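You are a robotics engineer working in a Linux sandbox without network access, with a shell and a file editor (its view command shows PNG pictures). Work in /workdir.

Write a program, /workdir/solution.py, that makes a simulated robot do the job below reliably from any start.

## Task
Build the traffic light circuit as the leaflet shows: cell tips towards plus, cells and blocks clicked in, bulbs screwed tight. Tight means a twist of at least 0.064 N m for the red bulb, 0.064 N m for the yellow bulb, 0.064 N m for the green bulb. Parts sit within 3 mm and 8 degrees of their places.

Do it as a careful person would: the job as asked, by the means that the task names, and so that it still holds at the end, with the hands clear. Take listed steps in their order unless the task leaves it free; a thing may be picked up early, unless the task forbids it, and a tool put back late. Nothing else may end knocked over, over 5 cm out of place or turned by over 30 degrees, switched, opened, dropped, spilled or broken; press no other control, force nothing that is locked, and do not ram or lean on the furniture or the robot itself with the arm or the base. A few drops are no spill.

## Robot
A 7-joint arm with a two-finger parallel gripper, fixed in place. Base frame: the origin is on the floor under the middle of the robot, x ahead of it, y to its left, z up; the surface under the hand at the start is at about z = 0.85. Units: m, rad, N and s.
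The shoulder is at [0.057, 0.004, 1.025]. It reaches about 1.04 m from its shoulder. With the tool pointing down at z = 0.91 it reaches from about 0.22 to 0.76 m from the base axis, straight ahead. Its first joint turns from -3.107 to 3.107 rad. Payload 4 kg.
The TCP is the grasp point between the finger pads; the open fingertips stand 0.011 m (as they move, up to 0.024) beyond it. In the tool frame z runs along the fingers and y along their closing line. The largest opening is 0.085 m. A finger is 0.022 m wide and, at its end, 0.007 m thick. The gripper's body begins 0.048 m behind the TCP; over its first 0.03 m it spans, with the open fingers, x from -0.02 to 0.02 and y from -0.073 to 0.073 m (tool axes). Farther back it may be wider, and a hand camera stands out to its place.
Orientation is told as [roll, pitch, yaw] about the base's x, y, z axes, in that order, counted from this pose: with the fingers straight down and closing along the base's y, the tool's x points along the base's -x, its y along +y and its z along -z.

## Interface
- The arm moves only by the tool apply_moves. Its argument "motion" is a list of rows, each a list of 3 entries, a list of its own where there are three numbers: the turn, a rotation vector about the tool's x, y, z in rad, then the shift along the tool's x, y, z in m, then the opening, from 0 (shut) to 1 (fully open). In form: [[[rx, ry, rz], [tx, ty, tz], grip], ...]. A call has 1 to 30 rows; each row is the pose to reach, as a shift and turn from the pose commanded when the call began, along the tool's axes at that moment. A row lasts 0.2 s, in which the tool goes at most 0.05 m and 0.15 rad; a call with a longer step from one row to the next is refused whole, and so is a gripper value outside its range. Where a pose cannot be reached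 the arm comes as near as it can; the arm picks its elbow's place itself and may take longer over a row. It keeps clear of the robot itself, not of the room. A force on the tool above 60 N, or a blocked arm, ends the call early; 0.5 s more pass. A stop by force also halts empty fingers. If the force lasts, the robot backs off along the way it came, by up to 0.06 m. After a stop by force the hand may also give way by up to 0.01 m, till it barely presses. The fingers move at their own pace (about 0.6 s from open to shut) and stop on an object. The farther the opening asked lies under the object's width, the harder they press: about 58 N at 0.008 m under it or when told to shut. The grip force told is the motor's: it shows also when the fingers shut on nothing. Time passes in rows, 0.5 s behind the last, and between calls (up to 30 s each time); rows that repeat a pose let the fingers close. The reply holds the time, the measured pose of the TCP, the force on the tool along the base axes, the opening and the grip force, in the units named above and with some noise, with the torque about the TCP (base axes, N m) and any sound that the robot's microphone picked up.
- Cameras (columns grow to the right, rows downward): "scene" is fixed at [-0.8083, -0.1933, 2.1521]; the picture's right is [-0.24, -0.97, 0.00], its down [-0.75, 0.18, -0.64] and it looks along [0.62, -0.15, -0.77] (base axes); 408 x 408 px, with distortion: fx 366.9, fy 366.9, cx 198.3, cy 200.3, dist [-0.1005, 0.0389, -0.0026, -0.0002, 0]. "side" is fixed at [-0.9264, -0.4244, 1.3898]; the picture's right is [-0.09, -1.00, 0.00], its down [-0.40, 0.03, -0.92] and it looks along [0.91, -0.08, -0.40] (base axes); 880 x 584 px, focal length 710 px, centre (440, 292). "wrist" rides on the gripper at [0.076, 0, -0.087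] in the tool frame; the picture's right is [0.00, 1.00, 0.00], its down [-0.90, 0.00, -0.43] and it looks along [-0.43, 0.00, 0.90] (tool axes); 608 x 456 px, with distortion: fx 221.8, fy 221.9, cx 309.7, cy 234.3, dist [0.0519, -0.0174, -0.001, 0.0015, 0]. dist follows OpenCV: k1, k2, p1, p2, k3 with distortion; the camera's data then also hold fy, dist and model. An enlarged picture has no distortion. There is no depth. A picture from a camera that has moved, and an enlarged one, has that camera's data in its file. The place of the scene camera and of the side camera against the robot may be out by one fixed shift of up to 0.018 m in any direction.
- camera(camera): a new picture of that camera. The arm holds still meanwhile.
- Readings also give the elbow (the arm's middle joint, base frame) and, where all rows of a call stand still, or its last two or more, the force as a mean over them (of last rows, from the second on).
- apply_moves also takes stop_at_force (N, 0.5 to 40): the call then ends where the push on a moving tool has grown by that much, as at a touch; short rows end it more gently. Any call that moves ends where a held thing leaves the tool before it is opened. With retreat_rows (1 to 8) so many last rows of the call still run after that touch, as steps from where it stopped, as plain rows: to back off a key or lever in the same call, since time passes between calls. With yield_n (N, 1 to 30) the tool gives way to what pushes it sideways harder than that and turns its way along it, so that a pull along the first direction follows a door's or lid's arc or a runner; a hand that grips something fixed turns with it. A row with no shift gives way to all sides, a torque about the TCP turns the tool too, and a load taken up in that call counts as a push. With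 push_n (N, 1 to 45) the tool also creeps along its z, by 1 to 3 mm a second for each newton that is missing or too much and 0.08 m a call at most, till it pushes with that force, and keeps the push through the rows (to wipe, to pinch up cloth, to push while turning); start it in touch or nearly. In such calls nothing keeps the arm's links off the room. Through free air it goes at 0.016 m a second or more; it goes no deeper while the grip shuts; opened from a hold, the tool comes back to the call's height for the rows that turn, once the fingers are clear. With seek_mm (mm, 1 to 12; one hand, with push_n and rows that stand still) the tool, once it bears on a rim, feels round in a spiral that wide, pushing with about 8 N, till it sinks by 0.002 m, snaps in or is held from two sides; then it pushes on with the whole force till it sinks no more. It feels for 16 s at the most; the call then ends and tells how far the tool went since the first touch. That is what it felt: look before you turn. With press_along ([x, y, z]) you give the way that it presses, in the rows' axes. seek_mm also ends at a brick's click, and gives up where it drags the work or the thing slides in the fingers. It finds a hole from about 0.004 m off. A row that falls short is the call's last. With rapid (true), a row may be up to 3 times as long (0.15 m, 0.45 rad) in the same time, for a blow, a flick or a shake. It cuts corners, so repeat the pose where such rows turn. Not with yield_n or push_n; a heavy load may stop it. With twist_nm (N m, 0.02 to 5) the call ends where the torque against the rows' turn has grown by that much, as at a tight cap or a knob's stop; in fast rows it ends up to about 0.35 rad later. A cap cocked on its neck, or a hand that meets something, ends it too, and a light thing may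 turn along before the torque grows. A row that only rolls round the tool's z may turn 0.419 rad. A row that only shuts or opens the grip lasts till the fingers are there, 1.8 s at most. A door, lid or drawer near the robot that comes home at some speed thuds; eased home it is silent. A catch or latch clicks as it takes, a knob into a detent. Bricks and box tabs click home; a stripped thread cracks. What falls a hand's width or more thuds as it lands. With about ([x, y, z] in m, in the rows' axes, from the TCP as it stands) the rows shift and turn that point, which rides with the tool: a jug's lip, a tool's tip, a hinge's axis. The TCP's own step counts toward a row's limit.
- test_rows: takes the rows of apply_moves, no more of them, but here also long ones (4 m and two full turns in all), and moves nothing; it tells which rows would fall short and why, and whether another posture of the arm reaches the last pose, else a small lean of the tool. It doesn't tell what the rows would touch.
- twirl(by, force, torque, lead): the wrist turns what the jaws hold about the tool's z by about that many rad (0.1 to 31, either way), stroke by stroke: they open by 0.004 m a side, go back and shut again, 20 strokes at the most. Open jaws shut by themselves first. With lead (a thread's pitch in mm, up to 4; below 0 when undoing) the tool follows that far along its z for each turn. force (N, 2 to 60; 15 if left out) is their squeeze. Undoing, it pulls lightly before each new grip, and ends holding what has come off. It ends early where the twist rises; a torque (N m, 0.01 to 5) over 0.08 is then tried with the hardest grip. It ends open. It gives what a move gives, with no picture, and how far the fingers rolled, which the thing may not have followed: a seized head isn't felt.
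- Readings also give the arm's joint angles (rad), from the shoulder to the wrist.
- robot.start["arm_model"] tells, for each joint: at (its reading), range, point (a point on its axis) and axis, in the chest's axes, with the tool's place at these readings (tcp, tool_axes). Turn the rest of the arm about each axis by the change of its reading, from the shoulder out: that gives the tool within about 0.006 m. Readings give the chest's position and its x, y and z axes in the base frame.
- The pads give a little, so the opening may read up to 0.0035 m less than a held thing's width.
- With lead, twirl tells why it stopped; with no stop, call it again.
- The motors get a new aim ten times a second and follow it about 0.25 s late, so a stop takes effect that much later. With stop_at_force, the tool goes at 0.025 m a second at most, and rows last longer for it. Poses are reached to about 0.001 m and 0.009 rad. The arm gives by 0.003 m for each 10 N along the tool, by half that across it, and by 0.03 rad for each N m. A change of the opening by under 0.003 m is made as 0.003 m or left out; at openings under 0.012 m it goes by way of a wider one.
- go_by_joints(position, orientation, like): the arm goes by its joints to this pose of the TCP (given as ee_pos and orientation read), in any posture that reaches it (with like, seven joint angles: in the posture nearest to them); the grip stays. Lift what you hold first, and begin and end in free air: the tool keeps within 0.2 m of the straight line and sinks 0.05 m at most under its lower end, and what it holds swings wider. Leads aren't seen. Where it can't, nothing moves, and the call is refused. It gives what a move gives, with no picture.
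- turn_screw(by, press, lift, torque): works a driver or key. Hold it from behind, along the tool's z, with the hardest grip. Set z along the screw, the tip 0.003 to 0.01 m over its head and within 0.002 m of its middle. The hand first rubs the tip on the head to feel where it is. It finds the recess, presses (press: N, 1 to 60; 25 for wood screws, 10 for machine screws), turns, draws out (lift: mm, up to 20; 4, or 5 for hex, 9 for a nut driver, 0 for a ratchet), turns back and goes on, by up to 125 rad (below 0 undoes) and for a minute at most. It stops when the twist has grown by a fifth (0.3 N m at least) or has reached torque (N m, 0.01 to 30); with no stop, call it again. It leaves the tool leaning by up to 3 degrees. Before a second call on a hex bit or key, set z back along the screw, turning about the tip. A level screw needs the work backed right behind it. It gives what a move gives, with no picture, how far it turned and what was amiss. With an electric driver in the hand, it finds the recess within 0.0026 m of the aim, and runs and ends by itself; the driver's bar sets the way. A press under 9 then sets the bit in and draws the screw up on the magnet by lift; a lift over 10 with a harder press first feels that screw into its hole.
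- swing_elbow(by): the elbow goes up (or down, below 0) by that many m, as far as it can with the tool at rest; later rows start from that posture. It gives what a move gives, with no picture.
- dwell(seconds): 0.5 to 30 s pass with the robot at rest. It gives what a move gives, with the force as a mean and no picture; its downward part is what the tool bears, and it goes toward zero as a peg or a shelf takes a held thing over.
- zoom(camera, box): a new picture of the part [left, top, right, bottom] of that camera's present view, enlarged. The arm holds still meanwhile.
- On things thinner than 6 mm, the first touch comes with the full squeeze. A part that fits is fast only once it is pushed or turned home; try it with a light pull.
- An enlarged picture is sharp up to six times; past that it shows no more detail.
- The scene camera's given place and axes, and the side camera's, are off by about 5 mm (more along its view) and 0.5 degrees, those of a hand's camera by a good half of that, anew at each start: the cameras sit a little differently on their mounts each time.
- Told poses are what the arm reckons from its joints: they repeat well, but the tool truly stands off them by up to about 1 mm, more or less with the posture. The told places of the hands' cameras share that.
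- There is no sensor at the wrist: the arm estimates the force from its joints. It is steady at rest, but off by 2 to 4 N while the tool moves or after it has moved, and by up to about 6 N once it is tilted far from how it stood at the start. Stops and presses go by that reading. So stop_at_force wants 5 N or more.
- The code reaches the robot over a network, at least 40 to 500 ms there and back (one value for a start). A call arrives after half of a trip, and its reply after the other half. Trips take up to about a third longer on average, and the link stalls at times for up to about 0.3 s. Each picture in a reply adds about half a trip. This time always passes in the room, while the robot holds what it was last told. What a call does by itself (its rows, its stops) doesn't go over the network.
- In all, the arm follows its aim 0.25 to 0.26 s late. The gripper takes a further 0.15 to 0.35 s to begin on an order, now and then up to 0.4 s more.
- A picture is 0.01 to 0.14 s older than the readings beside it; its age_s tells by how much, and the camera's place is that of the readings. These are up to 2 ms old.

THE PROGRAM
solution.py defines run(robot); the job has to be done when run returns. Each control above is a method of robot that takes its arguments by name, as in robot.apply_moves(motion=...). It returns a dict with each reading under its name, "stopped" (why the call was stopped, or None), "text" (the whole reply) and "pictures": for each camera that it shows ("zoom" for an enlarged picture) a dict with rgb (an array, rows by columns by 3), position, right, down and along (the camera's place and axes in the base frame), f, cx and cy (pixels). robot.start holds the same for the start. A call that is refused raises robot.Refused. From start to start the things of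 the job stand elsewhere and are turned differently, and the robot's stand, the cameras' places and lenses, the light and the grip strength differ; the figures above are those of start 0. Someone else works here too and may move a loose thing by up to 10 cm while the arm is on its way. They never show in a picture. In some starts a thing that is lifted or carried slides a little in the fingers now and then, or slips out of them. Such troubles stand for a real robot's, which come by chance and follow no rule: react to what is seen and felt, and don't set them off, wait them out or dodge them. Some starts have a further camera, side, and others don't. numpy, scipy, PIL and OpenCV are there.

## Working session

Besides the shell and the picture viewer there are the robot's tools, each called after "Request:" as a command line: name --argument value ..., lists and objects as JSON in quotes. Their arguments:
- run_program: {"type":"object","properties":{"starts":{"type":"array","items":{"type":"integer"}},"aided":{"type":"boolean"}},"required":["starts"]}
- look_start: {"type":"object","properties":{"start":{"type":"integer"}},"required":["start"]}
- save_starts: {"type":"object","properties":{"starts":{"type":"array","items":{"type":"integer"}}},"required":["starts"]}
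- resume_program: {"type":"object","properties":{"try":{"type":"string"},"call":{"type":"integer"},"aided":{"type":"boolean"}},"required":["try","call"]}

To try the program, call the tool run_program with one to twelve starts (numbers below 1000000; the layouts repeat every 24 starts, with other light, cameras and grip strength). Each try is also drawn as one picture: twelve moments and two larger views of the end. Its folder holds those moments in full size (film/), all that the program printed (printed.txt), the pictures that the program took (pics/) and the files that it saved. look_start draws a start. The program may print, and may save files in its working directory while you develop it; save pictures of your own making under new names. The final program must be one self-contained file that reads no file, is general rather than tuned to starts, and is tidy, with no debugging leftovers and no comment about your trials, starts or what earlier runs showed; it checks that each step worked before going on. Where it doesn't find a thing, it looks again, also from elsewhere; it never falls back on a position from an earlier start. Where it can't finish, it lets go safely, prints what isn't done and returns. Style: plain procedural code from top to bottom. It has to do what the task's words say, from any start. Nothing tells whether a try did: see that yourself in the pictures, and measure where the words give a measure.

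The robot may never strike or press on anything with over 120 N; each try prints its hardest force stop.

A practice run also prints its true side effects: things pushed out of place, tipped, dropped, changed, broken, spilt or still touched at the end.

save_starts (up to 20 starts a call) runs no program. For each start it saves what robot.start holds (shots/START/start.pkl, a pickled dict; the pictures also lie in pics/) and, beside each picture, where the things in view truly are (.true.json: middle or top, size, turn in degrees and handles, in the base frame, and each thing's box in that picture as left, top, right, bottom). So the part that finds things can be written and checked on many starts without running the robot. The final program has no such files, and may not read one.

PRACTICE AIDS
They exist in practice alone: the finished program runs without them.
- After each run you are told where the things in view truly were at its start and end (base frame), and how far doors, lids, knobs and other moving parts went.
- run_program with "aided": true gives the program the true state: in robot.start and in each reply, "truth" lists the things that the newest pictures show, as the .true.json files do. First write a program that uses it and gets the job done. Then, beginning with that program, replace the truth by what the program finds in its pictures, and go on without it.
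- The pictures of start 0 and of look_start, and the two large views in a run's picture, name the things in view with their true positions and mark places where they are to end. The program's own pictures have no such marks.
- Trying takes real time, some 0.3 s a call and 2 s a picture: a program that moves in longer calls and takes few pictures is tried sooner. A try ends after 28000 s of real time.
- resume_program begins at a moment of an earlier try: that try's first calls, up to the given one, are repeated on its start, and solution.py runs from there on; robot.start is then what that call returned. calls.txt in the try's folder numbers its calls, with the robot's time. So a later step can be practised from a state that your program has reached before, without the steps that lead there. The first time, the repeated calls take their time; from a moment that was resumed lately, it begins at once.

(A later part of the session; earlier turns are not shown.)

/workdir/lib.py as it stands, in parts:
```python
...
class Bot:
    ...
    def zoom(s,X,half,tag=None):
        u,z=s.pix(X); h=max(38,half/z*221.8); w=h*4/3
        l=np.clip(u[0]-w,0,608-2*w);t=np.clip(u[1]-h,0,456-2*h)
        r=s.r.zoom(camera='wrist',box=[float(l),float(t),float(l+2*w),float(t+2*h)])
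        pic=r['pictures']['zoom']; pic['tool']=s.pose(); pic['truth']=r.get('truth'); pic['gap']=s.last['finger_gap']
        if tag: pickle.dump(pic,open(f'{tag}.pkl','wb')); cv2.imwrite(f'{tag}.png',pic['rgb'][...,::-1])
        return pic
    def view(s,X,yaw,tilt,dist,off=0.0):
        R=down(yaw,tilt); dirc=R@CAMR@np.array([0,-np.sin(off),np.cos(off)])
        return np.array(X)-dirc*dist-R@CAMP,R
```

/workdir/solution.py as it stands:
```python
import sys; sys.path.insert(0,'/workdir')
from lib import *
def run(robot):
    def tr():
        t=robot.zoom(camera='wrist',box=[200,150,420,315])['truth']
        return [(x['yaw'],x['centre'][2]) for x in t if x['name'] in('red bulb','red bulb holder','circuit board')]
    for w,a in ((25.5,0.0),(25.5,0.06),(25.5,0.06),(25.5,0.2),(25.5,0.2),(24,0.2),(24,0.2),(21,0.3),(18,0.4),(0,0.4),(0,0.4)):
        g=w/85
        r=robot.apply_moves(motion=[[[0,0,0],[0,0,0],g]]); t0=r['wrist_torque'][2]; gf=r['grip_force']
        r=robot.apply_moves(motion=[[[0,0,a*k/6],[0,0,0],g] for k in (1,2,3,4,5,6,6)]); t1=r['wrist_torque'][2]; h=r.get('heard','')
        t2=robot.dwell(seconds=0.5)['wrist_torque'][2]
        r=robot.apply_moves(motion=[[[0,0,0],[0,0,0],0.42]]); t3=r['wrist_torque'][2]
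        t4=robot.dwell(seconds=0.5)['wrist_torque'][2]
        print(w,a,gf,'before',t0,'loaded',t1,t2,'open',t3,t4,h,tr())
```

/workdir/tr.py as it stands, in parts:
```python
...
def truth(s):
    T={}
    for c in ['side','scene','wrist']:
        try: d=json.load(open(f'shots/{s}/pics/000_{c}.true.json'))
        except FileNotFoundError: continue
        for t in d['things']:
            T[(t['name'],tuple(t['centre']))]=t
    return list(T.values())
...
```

Request:
resume_program --try "007_start0" --call 257 --aided true

```text
start 0: the program ran to its end; ended at 511 s after 66 calls; force stops 0; side effects: none; picture: runs/009_start0/film.png
truly, at the start (base frame, m): circuit board middle [0.306, -0.324, 0.871], turned -139.0 degrees; round cell middle [0.084, -0.362, 0.881], turned 77.0 degrees; round cell middle [0.019, -0.475, 0.881], turned 138.0 degrees; fuse block middle [-0.005, -0.517, 0.875], turned -138.0 degrees; red bulb holder middle [0.548, -0.138, 0.879], turned -135.0 degrees; yellow bulb holder middle [0.725, -0.072, 0.871], turned 161.0 degrees; green bulb holder middle [0.605, -0.081, 0.879], turned -135.0 degrees; red bulb middle [0.132, -0.548, 0.877], turned -138.0 degrees; yellow bulb middle [0.191, -0.494, 0.877], turned -138.0 degrees; green bulb middle [0.073, -0.602, 0.877], turned -138.0 degrees; red button block middle [0.414, -0.117, 0.876], turned -135.0 degrees; yellow button block middle [0.451, -0.243, 0.865], turned -135.0 degrees; green button block middle [0.588, 0.062, 0.862], turned -158.0 degrees; plug block board middle [0.509, -0.099, 0.859], turned -135.0 degrees; parcel tape roll middle [0.735, -0.184, 0.874], turned 45.0 degrees; board marker middle [0.463, -0.364, 0.859], turned 49.0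 degrees
truly, at the end (base frame, m): circuit board middle [0.306, -0.324, 0.871], turned -140.0 degrees; round cell middle [0.328, -0.395, 0.887], turned -140.0 degrees; round cell middle [0.372, -0.357, 0.887], turned -140.0 degrees; fuse block middle [0.232, -0.383, 0.878], turned -140.0 degrees; red bulb holder middle [0.37, -0.268, 0.883], turned -140.0 degrees; yellow bulb holder middle [0.725, -0.072, 0.871], turned 161.0 degrees; green bulb holder middle [0.604, -0.082, 0.879], turned -135.0 degrees; red bulb middle [0.369, -0.268, 0.915], turned -138.0 degrees; yellow bulb middle [0.192, -0.494, 0.878], turned -138.0 degrees; green bulb middle [0.074, -0.602, 0.878], turned -138.0 degrees; red button block middle [0.414, -0.117, 0.876], turned -135.0 degrees; yellow button block middle [0.451, -0.243, 0.865], turned -135.0 degrees; green button block middle [0.588, 0.062, 0.862], turned -158.0 degrees; board marker middle [0.463, -0.364, 0.859], turned 49.0 degrees; plug block board middle [0.509, -0.099, 0.859], turned -135.0 degrees; big barcoded slide box middle [0.396, -0.552, 0.877], turned -131.0 degrees
25.5 0.0 2.6 before -0.13 loaded -0.14 -0.13 open -0.13 -0.13  [(-140.0, 0.871), (-140.0, 0.883), (-129.0, 0.915)]
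25.5 0.06 4.2 before -0.13 loaded 0.31 0.31 open 0.26 0.26  [(-140.0, 0.871), (-140.0, 0.883), (-129.0, 0.915)]
25.5 0.06 5.0 before 0.26 loaded 0.11 0.11 open 0.05 0.05  [(-140.0, 0.871), (-140.0, 0.883), (-129.0, 0.915)]
25.5 0.2 2.1 before 0.05 loaded -0.04 -0.04 open -0.07 -0.07  [(-140.0, 0.871), (-140.0, 0.882), (-129.0, 0.915)]
25.5 0.2 4.8 before -0.07 loaded 0.06 0.06 open 0.02 0.03  [(-140.0, 0.871), (-140.0, 0.882), (-129.0, 0.915)]
24 0.2 16.5 before 0.02 loaded 0.2 0.19 open -0.05 -0.06  [(-140.0, 0.871), (-140.0, 0.882), (-137.0, 0.915)]
24 0.2 15.9 before -0.07 loaded 0.27 0.27 open -0.11 -0.08  [(-140.0, 0.871), (-140.0, 0.883), (-137.0, 0.915)]
21 0.3 28.3 before -0.08 loaded 0.25 0.25 open -0.05 -0.06  [(-140.0, 0.871), (-139.0, 0.883), (-137.0, 0.915)]
18 0.4 45.8 before -0.05 loaded 0.4 0.39 open 0.1 0.1  [(-140.0, 0.871), (-139.0, 0.883), (-137.0, 0.915)]
0 0.4 57.8 before 0.1 loaded 0.81 0.8 open -0.02 -0.02  [(-140.0, 0.871), (-140.0, 0.883), (-138.0, 0.915)]
0 0.4 57.8 before -0.02 loaded 0.47 0.46 open 0.11 0.1  [(-140.0, 0.871), (-140.0, 0.883), (-138.0, 0.915)]
```

```bash
cd /workdir
mkdir -p src; cat > src/10_base.py <<'E'
"""Builds the traffic light circuit: cells, fuse, bulb holders, bulbs, button blocks.

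Every part is found by fitting its shape to wrist camera pictures. Parts that lie on their
side are first stood up in the holes of a tray; all are then taken from above and put in.
Lengths are in metres. A pose is a pair (position, rotation matrix) in the base frame.
"""
from itertools import product
from types import SimpleNamespace as Record

import cv2
import numpy as np
from scipy import ndimage
from scipy.optimize import least_squares
from scipy.spatial.transform import Rotation

MM = 0.001
DEG = np.pi / 180
X, Y, Z = np.eye(3)


class Trouble(Exception):
    """A step did not work; the text says what was seen or felt."""


# ---------------------------------------------------------------- geometry

def turn(vector):
    return Rotation.from_rotvec(vector).as_matrix()


def turn_of(matrix):
    return Rotation.from_matrix(matrix).as_rotvec()


def length(vector):
    return np.linalg.norm(vector, axis=-1)


def unit(vector):
    return vector / np.maximum(length(vector), 1e-12)[..., None]


def wrap(angle):
    return (angle + np.pi) % (2 * np.pi) - np.pi


def place(pose, points):
    return np.asarray(points) @ pose[1].T + pose[0]


def chain(outer, inner):
    return place(outer, inner[0]), outer[1] @ inner[1]


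def invert(pose):
    return -pose[1].T @ pose[0], pose[1].T


def shifted(pose, shift):
    return pose[0] + shift, pose[1]


def apart(a, b):
    """Distance and angle between two poses."""
    return length(a[0] - b[0]), length(turn_of(a[1].T @ b[1]))


def level_pose(x, y, z, yaw):
    return np.array([x, y, z]), turn(Z * yaw)


def yaw_of(pose):
    return np.arctan2(pose[1][1, 0], pose[1][0, 0])


def grid(*axes):
    return np.stack(np.meshgrid(*axes, indexing="ij"), -1).reshape(-1, len(axes))

E
cat > src/20_arm.py <<'E'

# ---------------------------------------------------------------- arm

DOWN = np.diag([-1.0, 1.0, -1.0])
FULL_GAP = 0.085


def read_arm(start):
    model = start["arm_model"]
    chest = np.array(start["chest position"]), np.array(start["chest axes"]).T
    points = place(chest, model["point"])
    return Record(at=np.array(model["at"]), limits=np.array(model["range"]), points=points,
                  axes=unit(np.array(model["axis"]) @ chest[1].T), shoulder=points[0] * [1, 1, 0],
                  tool=(place(chest, model["tcp"]), tool_pose(start)[1]))


def tool_pose(reply):
    return np.array(reply["ee_pos"]), Rotation.from_euler("xyz", reply["orientation"]).as_matrix() @ DOWN


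def forward(arm, joints):
    """Tool pose and Jacobian at these joint angles."""
    pose, points, axes = (np.zeros(3), np.eye(3)), [], []
    for point, axis, step in zip(arm.points, arm.axes, turn(arm.axes * (joints - arm.at)[:, None])):
        points.append(place(pose, point))
        axes.append(pose[1] @ axis)
        pose = chain(pose, (point - step @ point, step))
    tool = chain(pose, arm.tool)
    return tool, np.vstack([np.cross(axes, tool[0] - points).T, np.transpose(axes)])


def azimuth(arm, point):
    return np.arctan2(*(point - arm.shoulder)[1::-1])


def posture(arm, pose):
    """Joint angles with the elbow up that reach the pose with some room to spare, or None."""
    wrist = pose[0] - 0.31 * pose[1][:, 2]
    joints = np.array([azimuth(arm, wrist), 0.5, 0.0, 1.5, 0.0, 1.14, 0.0])
    joints[6] = wrap(joints[0] - yaw_of(pose)) * -1
    free = [0, 1, 3, 4, 5, 6]
    for _ in range(30):
        tool, jacobian = forward(arm, joints)
        error = np.r_[pose[0] - tool[0], turn_of(pose[1] @ tool[1].T)]
        if length(error) < 1e-3:
            break
        part = jacobian[:, free]
        step = np.linalg.solve(part.T @ part + 1e-5 * np.eye(6), part.T @ error)
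        joints[free] += step * min(1.0, 0.5 / np.abs(step).max())
    else:
        return None
    joints = wrap(joints)
    spare = np.minimum(joints - arm.limits[:, 0], arm.limits[:, 1] - joints)
    return joints if spare.min() > 0.1 and joints[3] > 0.25 and joints[5] > 0.25 else None


def keep(job, reply):
    """Takes over the readings of a reply."""
    job.reply = reply
    job.tool = tool_pose(reply)
    job.gap = reply["finger_gap"]
    job.sounds += str(reply.get("heard", ""))
    return reply


def follow(job, poses, hold=0, **options):
    """Runs through the poses, a row each; False if the move was stopped."""
    poses = list(poses) + [poses[-1]] * hold
    origin = job.tool
    for first in range(0, len(poses), 30):
        steps = [chain(invert(origin), pose) for pose in poses[first:first + 30]]
        rows = [[turn_of(step[1]).tolist(), step[0].tolist(), job.opening / FULL_GAP] for step in steps]
        if keep(job, job.robot.apply_moves(motion=rows, **options))["stopped"]:
            return False
        origin = poses[first:first + 30][-1]
    return True


def between(a, b, stride=0.04, swing=0.13):
    """Poses on the straight way from a (left out) to b."""
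    distance, angle = apart(a, b)
    count = int(max(distance / stride, angle / swing)) + 1
    spin = turn_of(a[1].T @ b[1])
    return [(a[0] + (b[0] - a[0]) * k, a[1] @ turn(spin * k)) for k in np.arange(1, count + 1) / count]


def move(job, pose, stride=0.04, hold=0, **options):
    return follow(job, between(job.tool, pose, stride), hold, **options)


def set_opening(job, opening):
    job.opening = float(np.clip(opening, 0.0, FULL_GAP))
    follow(job, [job.tool])


def go_by_joints(job, pose, joints):
    angles = Rotation.from_matrix(pose[1] @ DOWN).as_euler("xyz")
    keep(job, job.robot.go_by_joints(position=pose[0].tolist(), orientation=angles.tolist(), like=joints.tolist()))


def swing_path(job, start, goal, joints):
    """Poses from start round the shoulder to goal, turned the way that the joints allow."""
    arm, now = job.arm, np.array(job.reply["joint angles"])
    radii = [length((pose[0] - arm.shoulder)[:2]) for pose in (start, goal)]
    angles = [azimuth(arm, pose[0]) for pose in (start, goal)]
    slips = [turn_of(forward(arm, q)[0][1].T @ pose[1]) for q, pose in ((now, start), (joints, goal))]
    fine = [start]
    for k in np.linspace(0, 1, 121)[1:]:
        radius, angle, height, slip = (a + (b - a) * k for a, b in (radii, angles, (start[0][2], goal[0][2]), slips))
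        position = arm.shoulder + [radius * np.cos(angle), radius * np.sin(angle), height]
        fine.append((position, forward(arm, now + (joints - now) * k)[0][1] @ turn(slip)))
    steps = [max(np.array(apart(a, b)) / (0.04, 0.13)) for a, b in zip(fine, fine[1:])]
    path, last, total = [], start, 0.0
    for pose, step, after in zip(fine[1:], steps, steps[1:] + [2.0]):
        total += step
        if total + after > 1:
            path += between(last, pose, 0.045, 0.14)
            last, total = pose, 0.0
    return path

E
cat > src/30_pictures.py <<'E'

# ---------------------------------------------------------------- pictures

def camera_pose(picture):
    """The told pose of a picture's camera; the columns are right, down and along."""
    axes = Rotation.from_matrix(np.column_stack([picture[key] for key in ("right", "down", "along")]))
    return np.array(picture["position"], float), axes.as_matrix()


def make_view(job, picture):
    told = camera_pose(picture)
    return Record(rgb=np.asarray(picture["rgb"]), told=told, pose=chain(told, job.mount_error),
                  focal=np.array([picture["f"], picture.get("fy", picture["f"])]),
                  centre=np.array([picture["cx"], picture["cy"]]) - 0.5, dist=picture.get("dist"),
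                  tool=chain(told, invert(job.mount)), gap=job.gap)


def project(view, points):
    """Pixels (column, row) and depths of points."""
    local = (np.asarray(points) - view.pose[0]) @ view.pose[1]
    flat = local[..., :2] / np.maximum(local[..., 2:], 1e-3)
    if view.dist is not None:
        k1, k2, p1, p2 = view.dist[:4]
        x, y = flat[..., 0], flat[..., 1]
        r2 = np.minimum(x * x + y * y, 3.5)
        skew = np.stack([2 * p1 * x * y + p2 * (r2 + 2 * x * x), p1 * (r2 + 2 * y * y) + 2 * p2 * x * y], -1)
        flat = flat * (1 + k1 * r2 + k2 * r2 * r2)[..., None] + skew
    return flat * view.focal + view.centre, local[..., 2]


def sample(image, pixels, outside=0):
    """The image's values at an array of pixels, shaped rows by columns by 2."""
    pixels = np.clip(pixels, -9, 9000).astype(np.float32)
    return cv2.remap(image, pixels, None, cv2.INTER_LINEAR, borderValue=(outside,) * 4)


def wide_picture(job):
    return make_view(job, job.robot.camera(camera="wrist")["pictures"]["wrist"])


def close_picture(job, point, radius):
    """An enlarged picture that holds a ball of this radius round the point."""
    lens = job.lens
    lens.pose = chain(chain(job.tool, job.mount), job.mount_error)
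    pixels, _ = project(lens, point + radius * unit(grid(*[[-1.0, 0.0, 1.0]] * 3)))
    size = np.array(lens.rgb.shape[1::-1], float)
    half = size * np.clip((np.ptp(pixels, axis=0) / size).max(), 1 / 6, 0.9) / 2
    middle = np.clip((pixels.min(0) + pixels.max(0)) / 2, half, size - half)
    reply = job.robot.zoom(camera="wrist", box=np.r_[middle - half, middle + half].tolist())
    return make_view(job, reply["pictures"]["zoom"])


def lookout(job, angle, radius, height, lean=25 * DEG, twist=0.0):
    """The tool pose that has the camera at these polar coordinates round the shoulder."""
    axes = turn(Z * angle) @ turn(Y * -lean) @ turn(Z * (np.pi + twist)) @ DOWN
    eye = job.arm.shoulder + [radius * np.cos(angle), radius * np.sin(angle), height]
    return eye - axes @ job.mount[0], axes


def open_job(robot):
    start = robot.start
    job = Record(robot=robot, arm=read_arm(start), sounds="", opening=FULL_GAP, mount_error=(np.zeros(3), np.eye(3)))
    keep(job, start)
    picture = start["pictures"]["wrist"]
    job.mount = chain(invert(job.tool), camera_pose(picture))
    job.lens = make_view(job, picture)
    return job

E
cat > build.py <<'E'
import glob,sys
src=''.join(open(f).read() for f in sorted(glob.glob('/workdir/src/*.py'))).rstrip()+'\n'
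open('/workdir/main.py','w').write(src)
if 'final' in sys.argv: open('/workdir/solution.py','w').write(src)
E
python3 build.py; python3 - <<'E'
from main import *
import pickle,time,lib
np.set_printoptions(precision=4,suppress=True,linewidth=150)
for s in (0,1,22):
  d=pickle.load(open(f'shots/{s}/start.pkl','rb'))
  job=open_job(Record(start=d)); print(job.mount[0],turn_of(lib.CAMR.T@job.mount[1]))
for a,r,h,l,tw in ((0,.34,1.33,25,0),(-1,.6,1.33,25,0),(-1,.7,1.19,25,0),(0.5,.4,1.15,0,2),(0.5,.4,1.15,0,-2),(0,.25,1.15,25,0),(0,.2,1.15,10,0)):
    p=lookout(job,a,r,h,l*DEG,tw);t=time.time();q=posture(job.arm,p);print(p[0],q,time.time()-t)
import glob
for f in sorted(glob.glob('runs/005_start0/*.pkl'))[:8]:
    pic=pickle.load(open(f,'rb')); m=chain(invert(pic['tool']),camera_pose(pic)); print(m[0],turn_of(lib.CAMR.T@m[1]))
E
```

```text
[ 0.0768  0.0004 -0.0869] [0.     0.0003 0.0023]
[ 0.0775 -0.0003 -0.0869] [-0.0015  0.0002  0.0008]
[ 0.0753 -0.0004 -0.0868] [ 0.0014  0.0011 -0.0005]
[ 0.3685 -0.0005  1.2195] [-0.01   -0.3083  0.      1.6407 -0.0037  1.3736  0.0095] 0.0010824203491210938
[ 0.3669 -0.4786  1.2195] [-1.0044  0.3207  0.      1.0066 -0.0013  1.3787  0.0038] 0.0006906986236572266
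[ 0.4209 -0.5628  1.0795] [-1.0036  0.5618  0.      1.0756 -0.0011  1.0685  0.0035] 0.0006287097930908203
[0.4717 0.1469 1.0632] [0.3397 0.3065 0.     1.4352 0.0002 1.3995 2.1598] 0.000476837158203125
[0.4054 0.2668 1.0632] [ 0.6539  0.3052  0.      1.437  -0.0007  1.3996 -2.1542] 0.00046062469482421875
[ 0.2785 -0.0005  1.0395] [-0.0202 -0.5503  0.      2.3249 -0.0099  0.9314  0.024 ] 0.0007724761962890625
[ 0.201  -0.0005  1.0514] [-0.0207 -0.567   0.      2.2138 -0.0032  1.321   0.0208] 0.00081634521484375
[ 0.0763 -0.0007 -0.0868] [ 0.0009 -0.001   0.0012]
[ 0.0774  0.0002 -0.0866] [0.0001 0.0015 0.002 ]
[ 0.0764  0.0012 -0.0868] [-0.0003 -0.0007  0.0016]
[ 0.0754  0.0003 -0.0869] [-0.0005 -0.002   0.0008]
[ 0.0767 -0.001  -0.0866] [ 0.0024 -0.0012 -0.0006]
[ 0.0753 -0.0003 -0.0867] [-0.0001 -0.0014 -0.0012]
[ 0.0768  0.0004 -0.0876] [-0.0009 -0.002   0.0007]
[ 0.0763 -0.0009 -0.0867] [ 0.0016 -0.0012  0.0018]
```

```bash
cd /workdir; cat > solution.py <<'E'
import sys; sys.path.insert(0,'/workdir')
from main import *
import pickle,lib
np.set_printoptions(precision=2,suppress=True,linewidth=150)
def transit(job,goal):
    q=posture(job.arm,goal)
    if q is None: print('no ik',goal[0]); return False
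    follow(job,swing_path(job,job.tool,goal,q))
    d,a=apart(job.tool,goal)
    if d>0.005 or a>0.03: print('short',d,a,job.reply['joint angles'],q); go_by_joints(job,goal,q)
    return True
def save(tag,v,**kw):
    d=dict(vars(v)); d['rgb']=cv2.imencode('.png',d['rgb'])[1]; d.update(kw); pickle.dump(d,open(tag+'.pkl','wb'))
def run(robot):
    job=open_job(robot); T=robot.start['truth']
    p=lookout(job,azimuth(job.arm,job.tool[0]),0.36,1.33); go_by_joints(job,p,posture(job.arm,p))
    for a,r,tw in ((-0.5,0.4,0),(-0.2,0.55,0),(-0.9,0.5,1.5),(-0.5,0.4,0)):
        goal=lookout(job,a,r,1.25,twist=tw); transit(job,goal)
        for k in range(4):
            v=wide_picture(job); m=chain(invert(job.tool),v.told)
            print(k,'tool-goal',(job.tool[0]-goal[0])*1000,'mount',m[0]*1000,turn_of(lib.CAMR.T@m[1])*1000,'cam',(v.told[0]-place(goal,job.mount[0]))*1000,turn_of(goal[1].T@job.tool[1])*1000)
            keep(job,robot.dwell(seconds=0.5))
E
```

```text
(no output)
```

Request:
run_program --starts '[1]' --aided true

```text
start 1: the program ran to its end; ended at 43 s after 37 calls; force stops 0; side effects: none; picture: runs/010_start1/film.png
truly, at the start (base frame, m): circuit board middle [0.375, -0.375, 0.871], turned -135.0 degrees; round cell middle [0.143, -0.6, 0.881], turned -51.0 degrees; round cell middle [0.249, -0.451, 0.863], turned -43.0 degrees; fuse block middle [0.064, -0.597, 0.875], turned -133.0 degrees; red bulb holder middle [0.61, -0.216, 0.879], turned -147.0 degrees; yellow bulb holder middle [0.543, -0.259, 0.879], turned -147.0 degrees; green bulb holder middle [0.705, -0.038, 0.862], turned 113.0 degrees; red bulb middle [0.202, -0.617, 0.877], turned -133.0 degrees; yellow bulb middle [0.254, -0.71, 0.864],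 turned 154.0 degrees; green bulb middle [0.147, -0.676, 0.877], turned -133.0 degrees; red button block middle [0.483, -0.167, 0.876], turned -147.0 degrees; yellow button block middle [0.617, -0.08, 0.876], turned -147.0 degrees; green button block middle [0.541, -0.013, 0.862], turned -40.0 degrees; plug block board middle [0.58, -0.17, 0.859], turned -147.0 degrees
truly, at the end (base frame, m): circuit board middle [0.375, -0.375, 0.871], turned -135.0 degrees; round cell middle [0.143, -0.6, 0.881], turned -51.0 degrees; round cell middle [0.249, -0.451, 0.863], turned -43.0 degrees; fuse block middle [0.064, -0.597, 0.875], turned -133.0 degrees; red bulb holder middle [0.61, -0.216, 0.879], turned -147.0 degrees; yellow bulb holder middle [0.543, -0.259, 0.879], turned -147.0 degrees; green bulb holder middle [0.705, -0.038, 0.862], turned 113.0 degrees; red bulb middle [0.202, -0.617, 0.877], turned -133.0 degrees; yellow bulb middle [0.254, -0.71, 0.864], turned 154.0 degrees; green bulb middle [0.147, -0.676, 0.877], turned -133.0 degrees; red button block middle [0.483, -0.167, 0.876], turned -147.0 degrees; yellow button block middle [0.617, -0.08, 0.876], turned -147.0 degrees; green button block middle [0.541, -0.013, 0.862], turned -40.0 degrees; plug block board middle [0.58, -0.17, 0.859], turned -147.0 degrees; board marker middle [0.534, -0.435, 0.859], turned 49.0 degrees
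0 tool-goal [ 0.06 -0.56  0.12] mount [ 75.92   0.32 -87.01] [-0.1   0.08 -0.52] cam [-1.43 -0.43 -0.5 ] [ 0.17 -1.33 -0.37]
1 tool-goal [ 0.06 -0.36  0.32] mount [ 75.89   0.78 -86.91] [ 0.79 -0.95 -0.07] cam [-1.53 -0.43 -0.4 ] [-0.98 -1.33 -2.18]
2 tool-goal [ 0.06 -0.36  0.22] mount [ 75.89   0.78 -86.91] [ 0.69 -0.93 -0.11] cam [-1.53 -0.43 -0.5 ] [-0.98 -1.33 -2.18]
3 tool-goal [ 0.06 -0.36  0.22] mount [ 75.89   0.78 -86.91] [ 0.69 -0.93 -0.11] cam [-1.53 -0.43 -0.5 ] [-0.98 -1.33 -2.18]
0 tool-goal [ 1.22 -0.21  0.32] mount [ 75.29   0.96 -87.2 ] [ 1.78 -0.87  1.64] cam [-1.34 -0.93 -0.3 ] [ 0.6   1.67 -1.27]
1 tool-goal [ 0.82 -0.51  0.42] mount [ 75.54   0.78 -87.01] [ 0.13 -0.84 -0.16] cam [-1.64 -1.13 -0.2 ] [-0.25  3.67  0.54]
2 tool-goal [ 0.82 -0.51  0.42] mount [ 75.63   0.76 -86.97] [ 0.04 -0.78 -0.16] cam [-1.54 -1.13 -0.2 ] [-0.25  3.67  0.54]
3 tool-goal [ 0.82 -0.51  0.42] mount [ 75.63   0.76 -86.97] [ 0.03 -0.83 -0.16] cam [-1.54 -1.13 -0.2 ] [-0.25  3.67  0.54]
0 tool-goal [-0.2   0.04  1.04] mount [ 75.58  -0.2  -86.7 ] [ 0.92 -1.07  0.  ] cam [-1.2  -1.44  0.8 ] [ 0.2  -3.35  5.08]
1 tool-goal [-0.2   0.14  1.04] mount [ 75.53  -0.12 -86.67] [ 0.93 -1.14  0.03] cam [-1.2  -1.44  0.8 ] [ 0.2  -3.35  5.08]
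2 tool-goal [-0.2   0.14  1.04] mount [ 75.61  -0.07 -86.64] [ 0.97 -1.14  0.05] cam [-1.1  -1.44  0.8 ] [ 0.2  -3.35  5.08]
3 tool-goal [-0.2   0.14  1.04] mount [ 75.47  -0.05 -86.63] [ 0.97 -1.15  0.09] cam [-1.2  -1.54  0.8 ] [ 0.2  -3.35  5.08]
0 tool-goal [-2.14  0.64 -0.58] mount [ 75.83   0.95 -87.06] [ 1.45 -0.44  0.77] cam [-4.13  0.77 -1.1 ] [-1.13  1.67 -3.99]
1 tool-goal [-2.04  0.64 -0.58] mount [ 75.78   0.86 -87.08] [ 1.38 -0.28  0.55] cam [-4.03  0.87 -1.1 ] [-1.13  1.67 -3.99]
2 tool-goal [-2.04  0.64 -0.58] mount [ 75.78   0.86 -87.08] [ 1.38 -0.28  0.55] cam [-4.03  0.87 -1.1 ] [-1.13  1.67 -3.99]
3 tool-goal [-2.04  0.64 -0.58] mount [ 75.78   0.86 -87.08] [ 1.38 -0.28  0.55] cam [-4.03  0.87 -1.1 ] [-1.13  1.67 -3.99]
```

```bash
cd /workdir
cat > devlib.py <<'E'
import pickle,cv2,os,glob,numpy as np
from types import SimpleNamespace as Record
def save(tag,v,**kw):
    d={k:x for k,x in vars(v).items() if k in('rgb','told','pose','focal','centre','dist','tool','gap')}; d['rgb']=cv2.imencode('.png',d['rgb'])[1]; d.update(kw); pickle.dump(d,open(tag+'.pkl','wb'))
def load(f):
    d=pickle.load(open(f if f.endswith('.pkl') else f+'.pkl','rb')); d['rgb']=cv2.imdecode(d['rgb'],1); return Record(**d)
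def tile(ims,cols,out='/workdir/pics/m.png',w=None):
    if w: ims=[cv2.resize(i,(w,int(i.shape[0]*w/i.shape[1])),interpolation=cv2.INTER_AREA) for i in ims]
    H=max(i.shape[0] for i in ims);W=max(i.shape[1] for i in ims)
    M=np.zeros((H*((len(ims)+cols-1)//cols),W*cols,3),np.uint8)
    for k,i in enumerate(ims):
        if i.ndim==2: i=np.dstack([i]*3)
        M[k//cols*H:k//cols*H+i.shape[0],k%cols*W:k%cols*W+i.shape[1]]=i
    cv2.imwrite(out,M[...,::-1])
E
cat > solution.py <<'E'
import sys,os; sys.path.insert(0,'/workdir')
from main import *
from devlib import *
import lib,tr
def transit(job,goal):
    q=posture(job.arm,goal)
    if q is None: print('no ik',goal[0]); return False
    ok=follow(job,swing_path(job,job.tool,goal,q))
    d,a=apart(job.tool,goal)
    if d>0.006 or a>0.03 or not ok: print('short',d,a,job.reply['stopped'],job.reply['joint angles'],q.round(2)); go_by_joints(job,goal,q)
    return True
def run(robot):
    s=int(os.getcwd().split('start')[-1]); T=tr.truth(s%24); D=f'/workdir/data/{s}/'; os.makedirs(D,exist_ok=True)
    job=open_job(robot); job.mount=(lib.CAMP,lib.CAMR)
    def sv(tag,v): save(D+tag,v,ee=job.tool)
    job.opening=0.0; move(job,shifted(job.tool,Z*(1.2-job.tool[0][2])))
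    p=lookout(job,30*DEG,0.34,1.33); go_by_joints(job,p,posture(job.arm,p))
    for k,a in enumerate((30,-15,-60)):
        transit(job,lookout(job,a*DEG,0.34,1.33)); sv(f'ring{k}',wide_picture(job))
    b=[t for t in T if t['name']=='circuit board'][0]; c=np.array(b['centre']); a0=azimuth(job.arm,c); rb=length((c-job.arm.shoulder)[:2])
    for k,(a,r) in enumerate([(a,0.34) for a in (0,-30,-60)]+[(a,0.6) for a in (-48,-24,0,24,48)]+[(a,0.34) for a in (60,30)]):
        transit(job,lookout(job,a0+a*DEG,r,1.33)); sv(f'sv{k}',wide_picture(job))
        sv(f'sz{k}',make_view(job,robot.zoom(camera='wrist',box=[152,40,456,268])['pictures']['zoom']))
    for k,(da,dr,lean,tw) in enumerate(((0,0,25,0),(0.2,-0.04,0,2.0),(-0.2,-0.04,0,-2.0),(0,0.12,-10,0),(0,-0.12,40,0))):
        if transit(job,lookout(job,a0+da,rb+dr,1.12,lean*DEG,tw)): sv(f'cal{k}',close_picture(job,c,0.11))
    P=[t for t in T if any(k in t['name'] for k in('holder','block','bulb','cell')) and 'board' not in t['name']]
    P.sort(key=lambda t:-azimuth(job.arm,np.array(t['centre'])))
    for i,t in enumerate(P):
        c=np.array(t['centre']); a=azimuth(job.arm,c); r=length((c-job.arm.shoulder)[:2])
        for k,(side,dr) in enumerate(((0.11,0.02),(0,-0.11),(-0.11,0.02))):
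            rr=np.clip(r+dr,0.24,0.66 if k!=1 else 0.56)
            if transit(job,lookout(job,a+side/rr,rr,1.15)): save(D+f'p{i:02d}_{k}',close_picture(job,c,0.045),ee=job.tool,truth=t)
E
```

```text
(no output)
```

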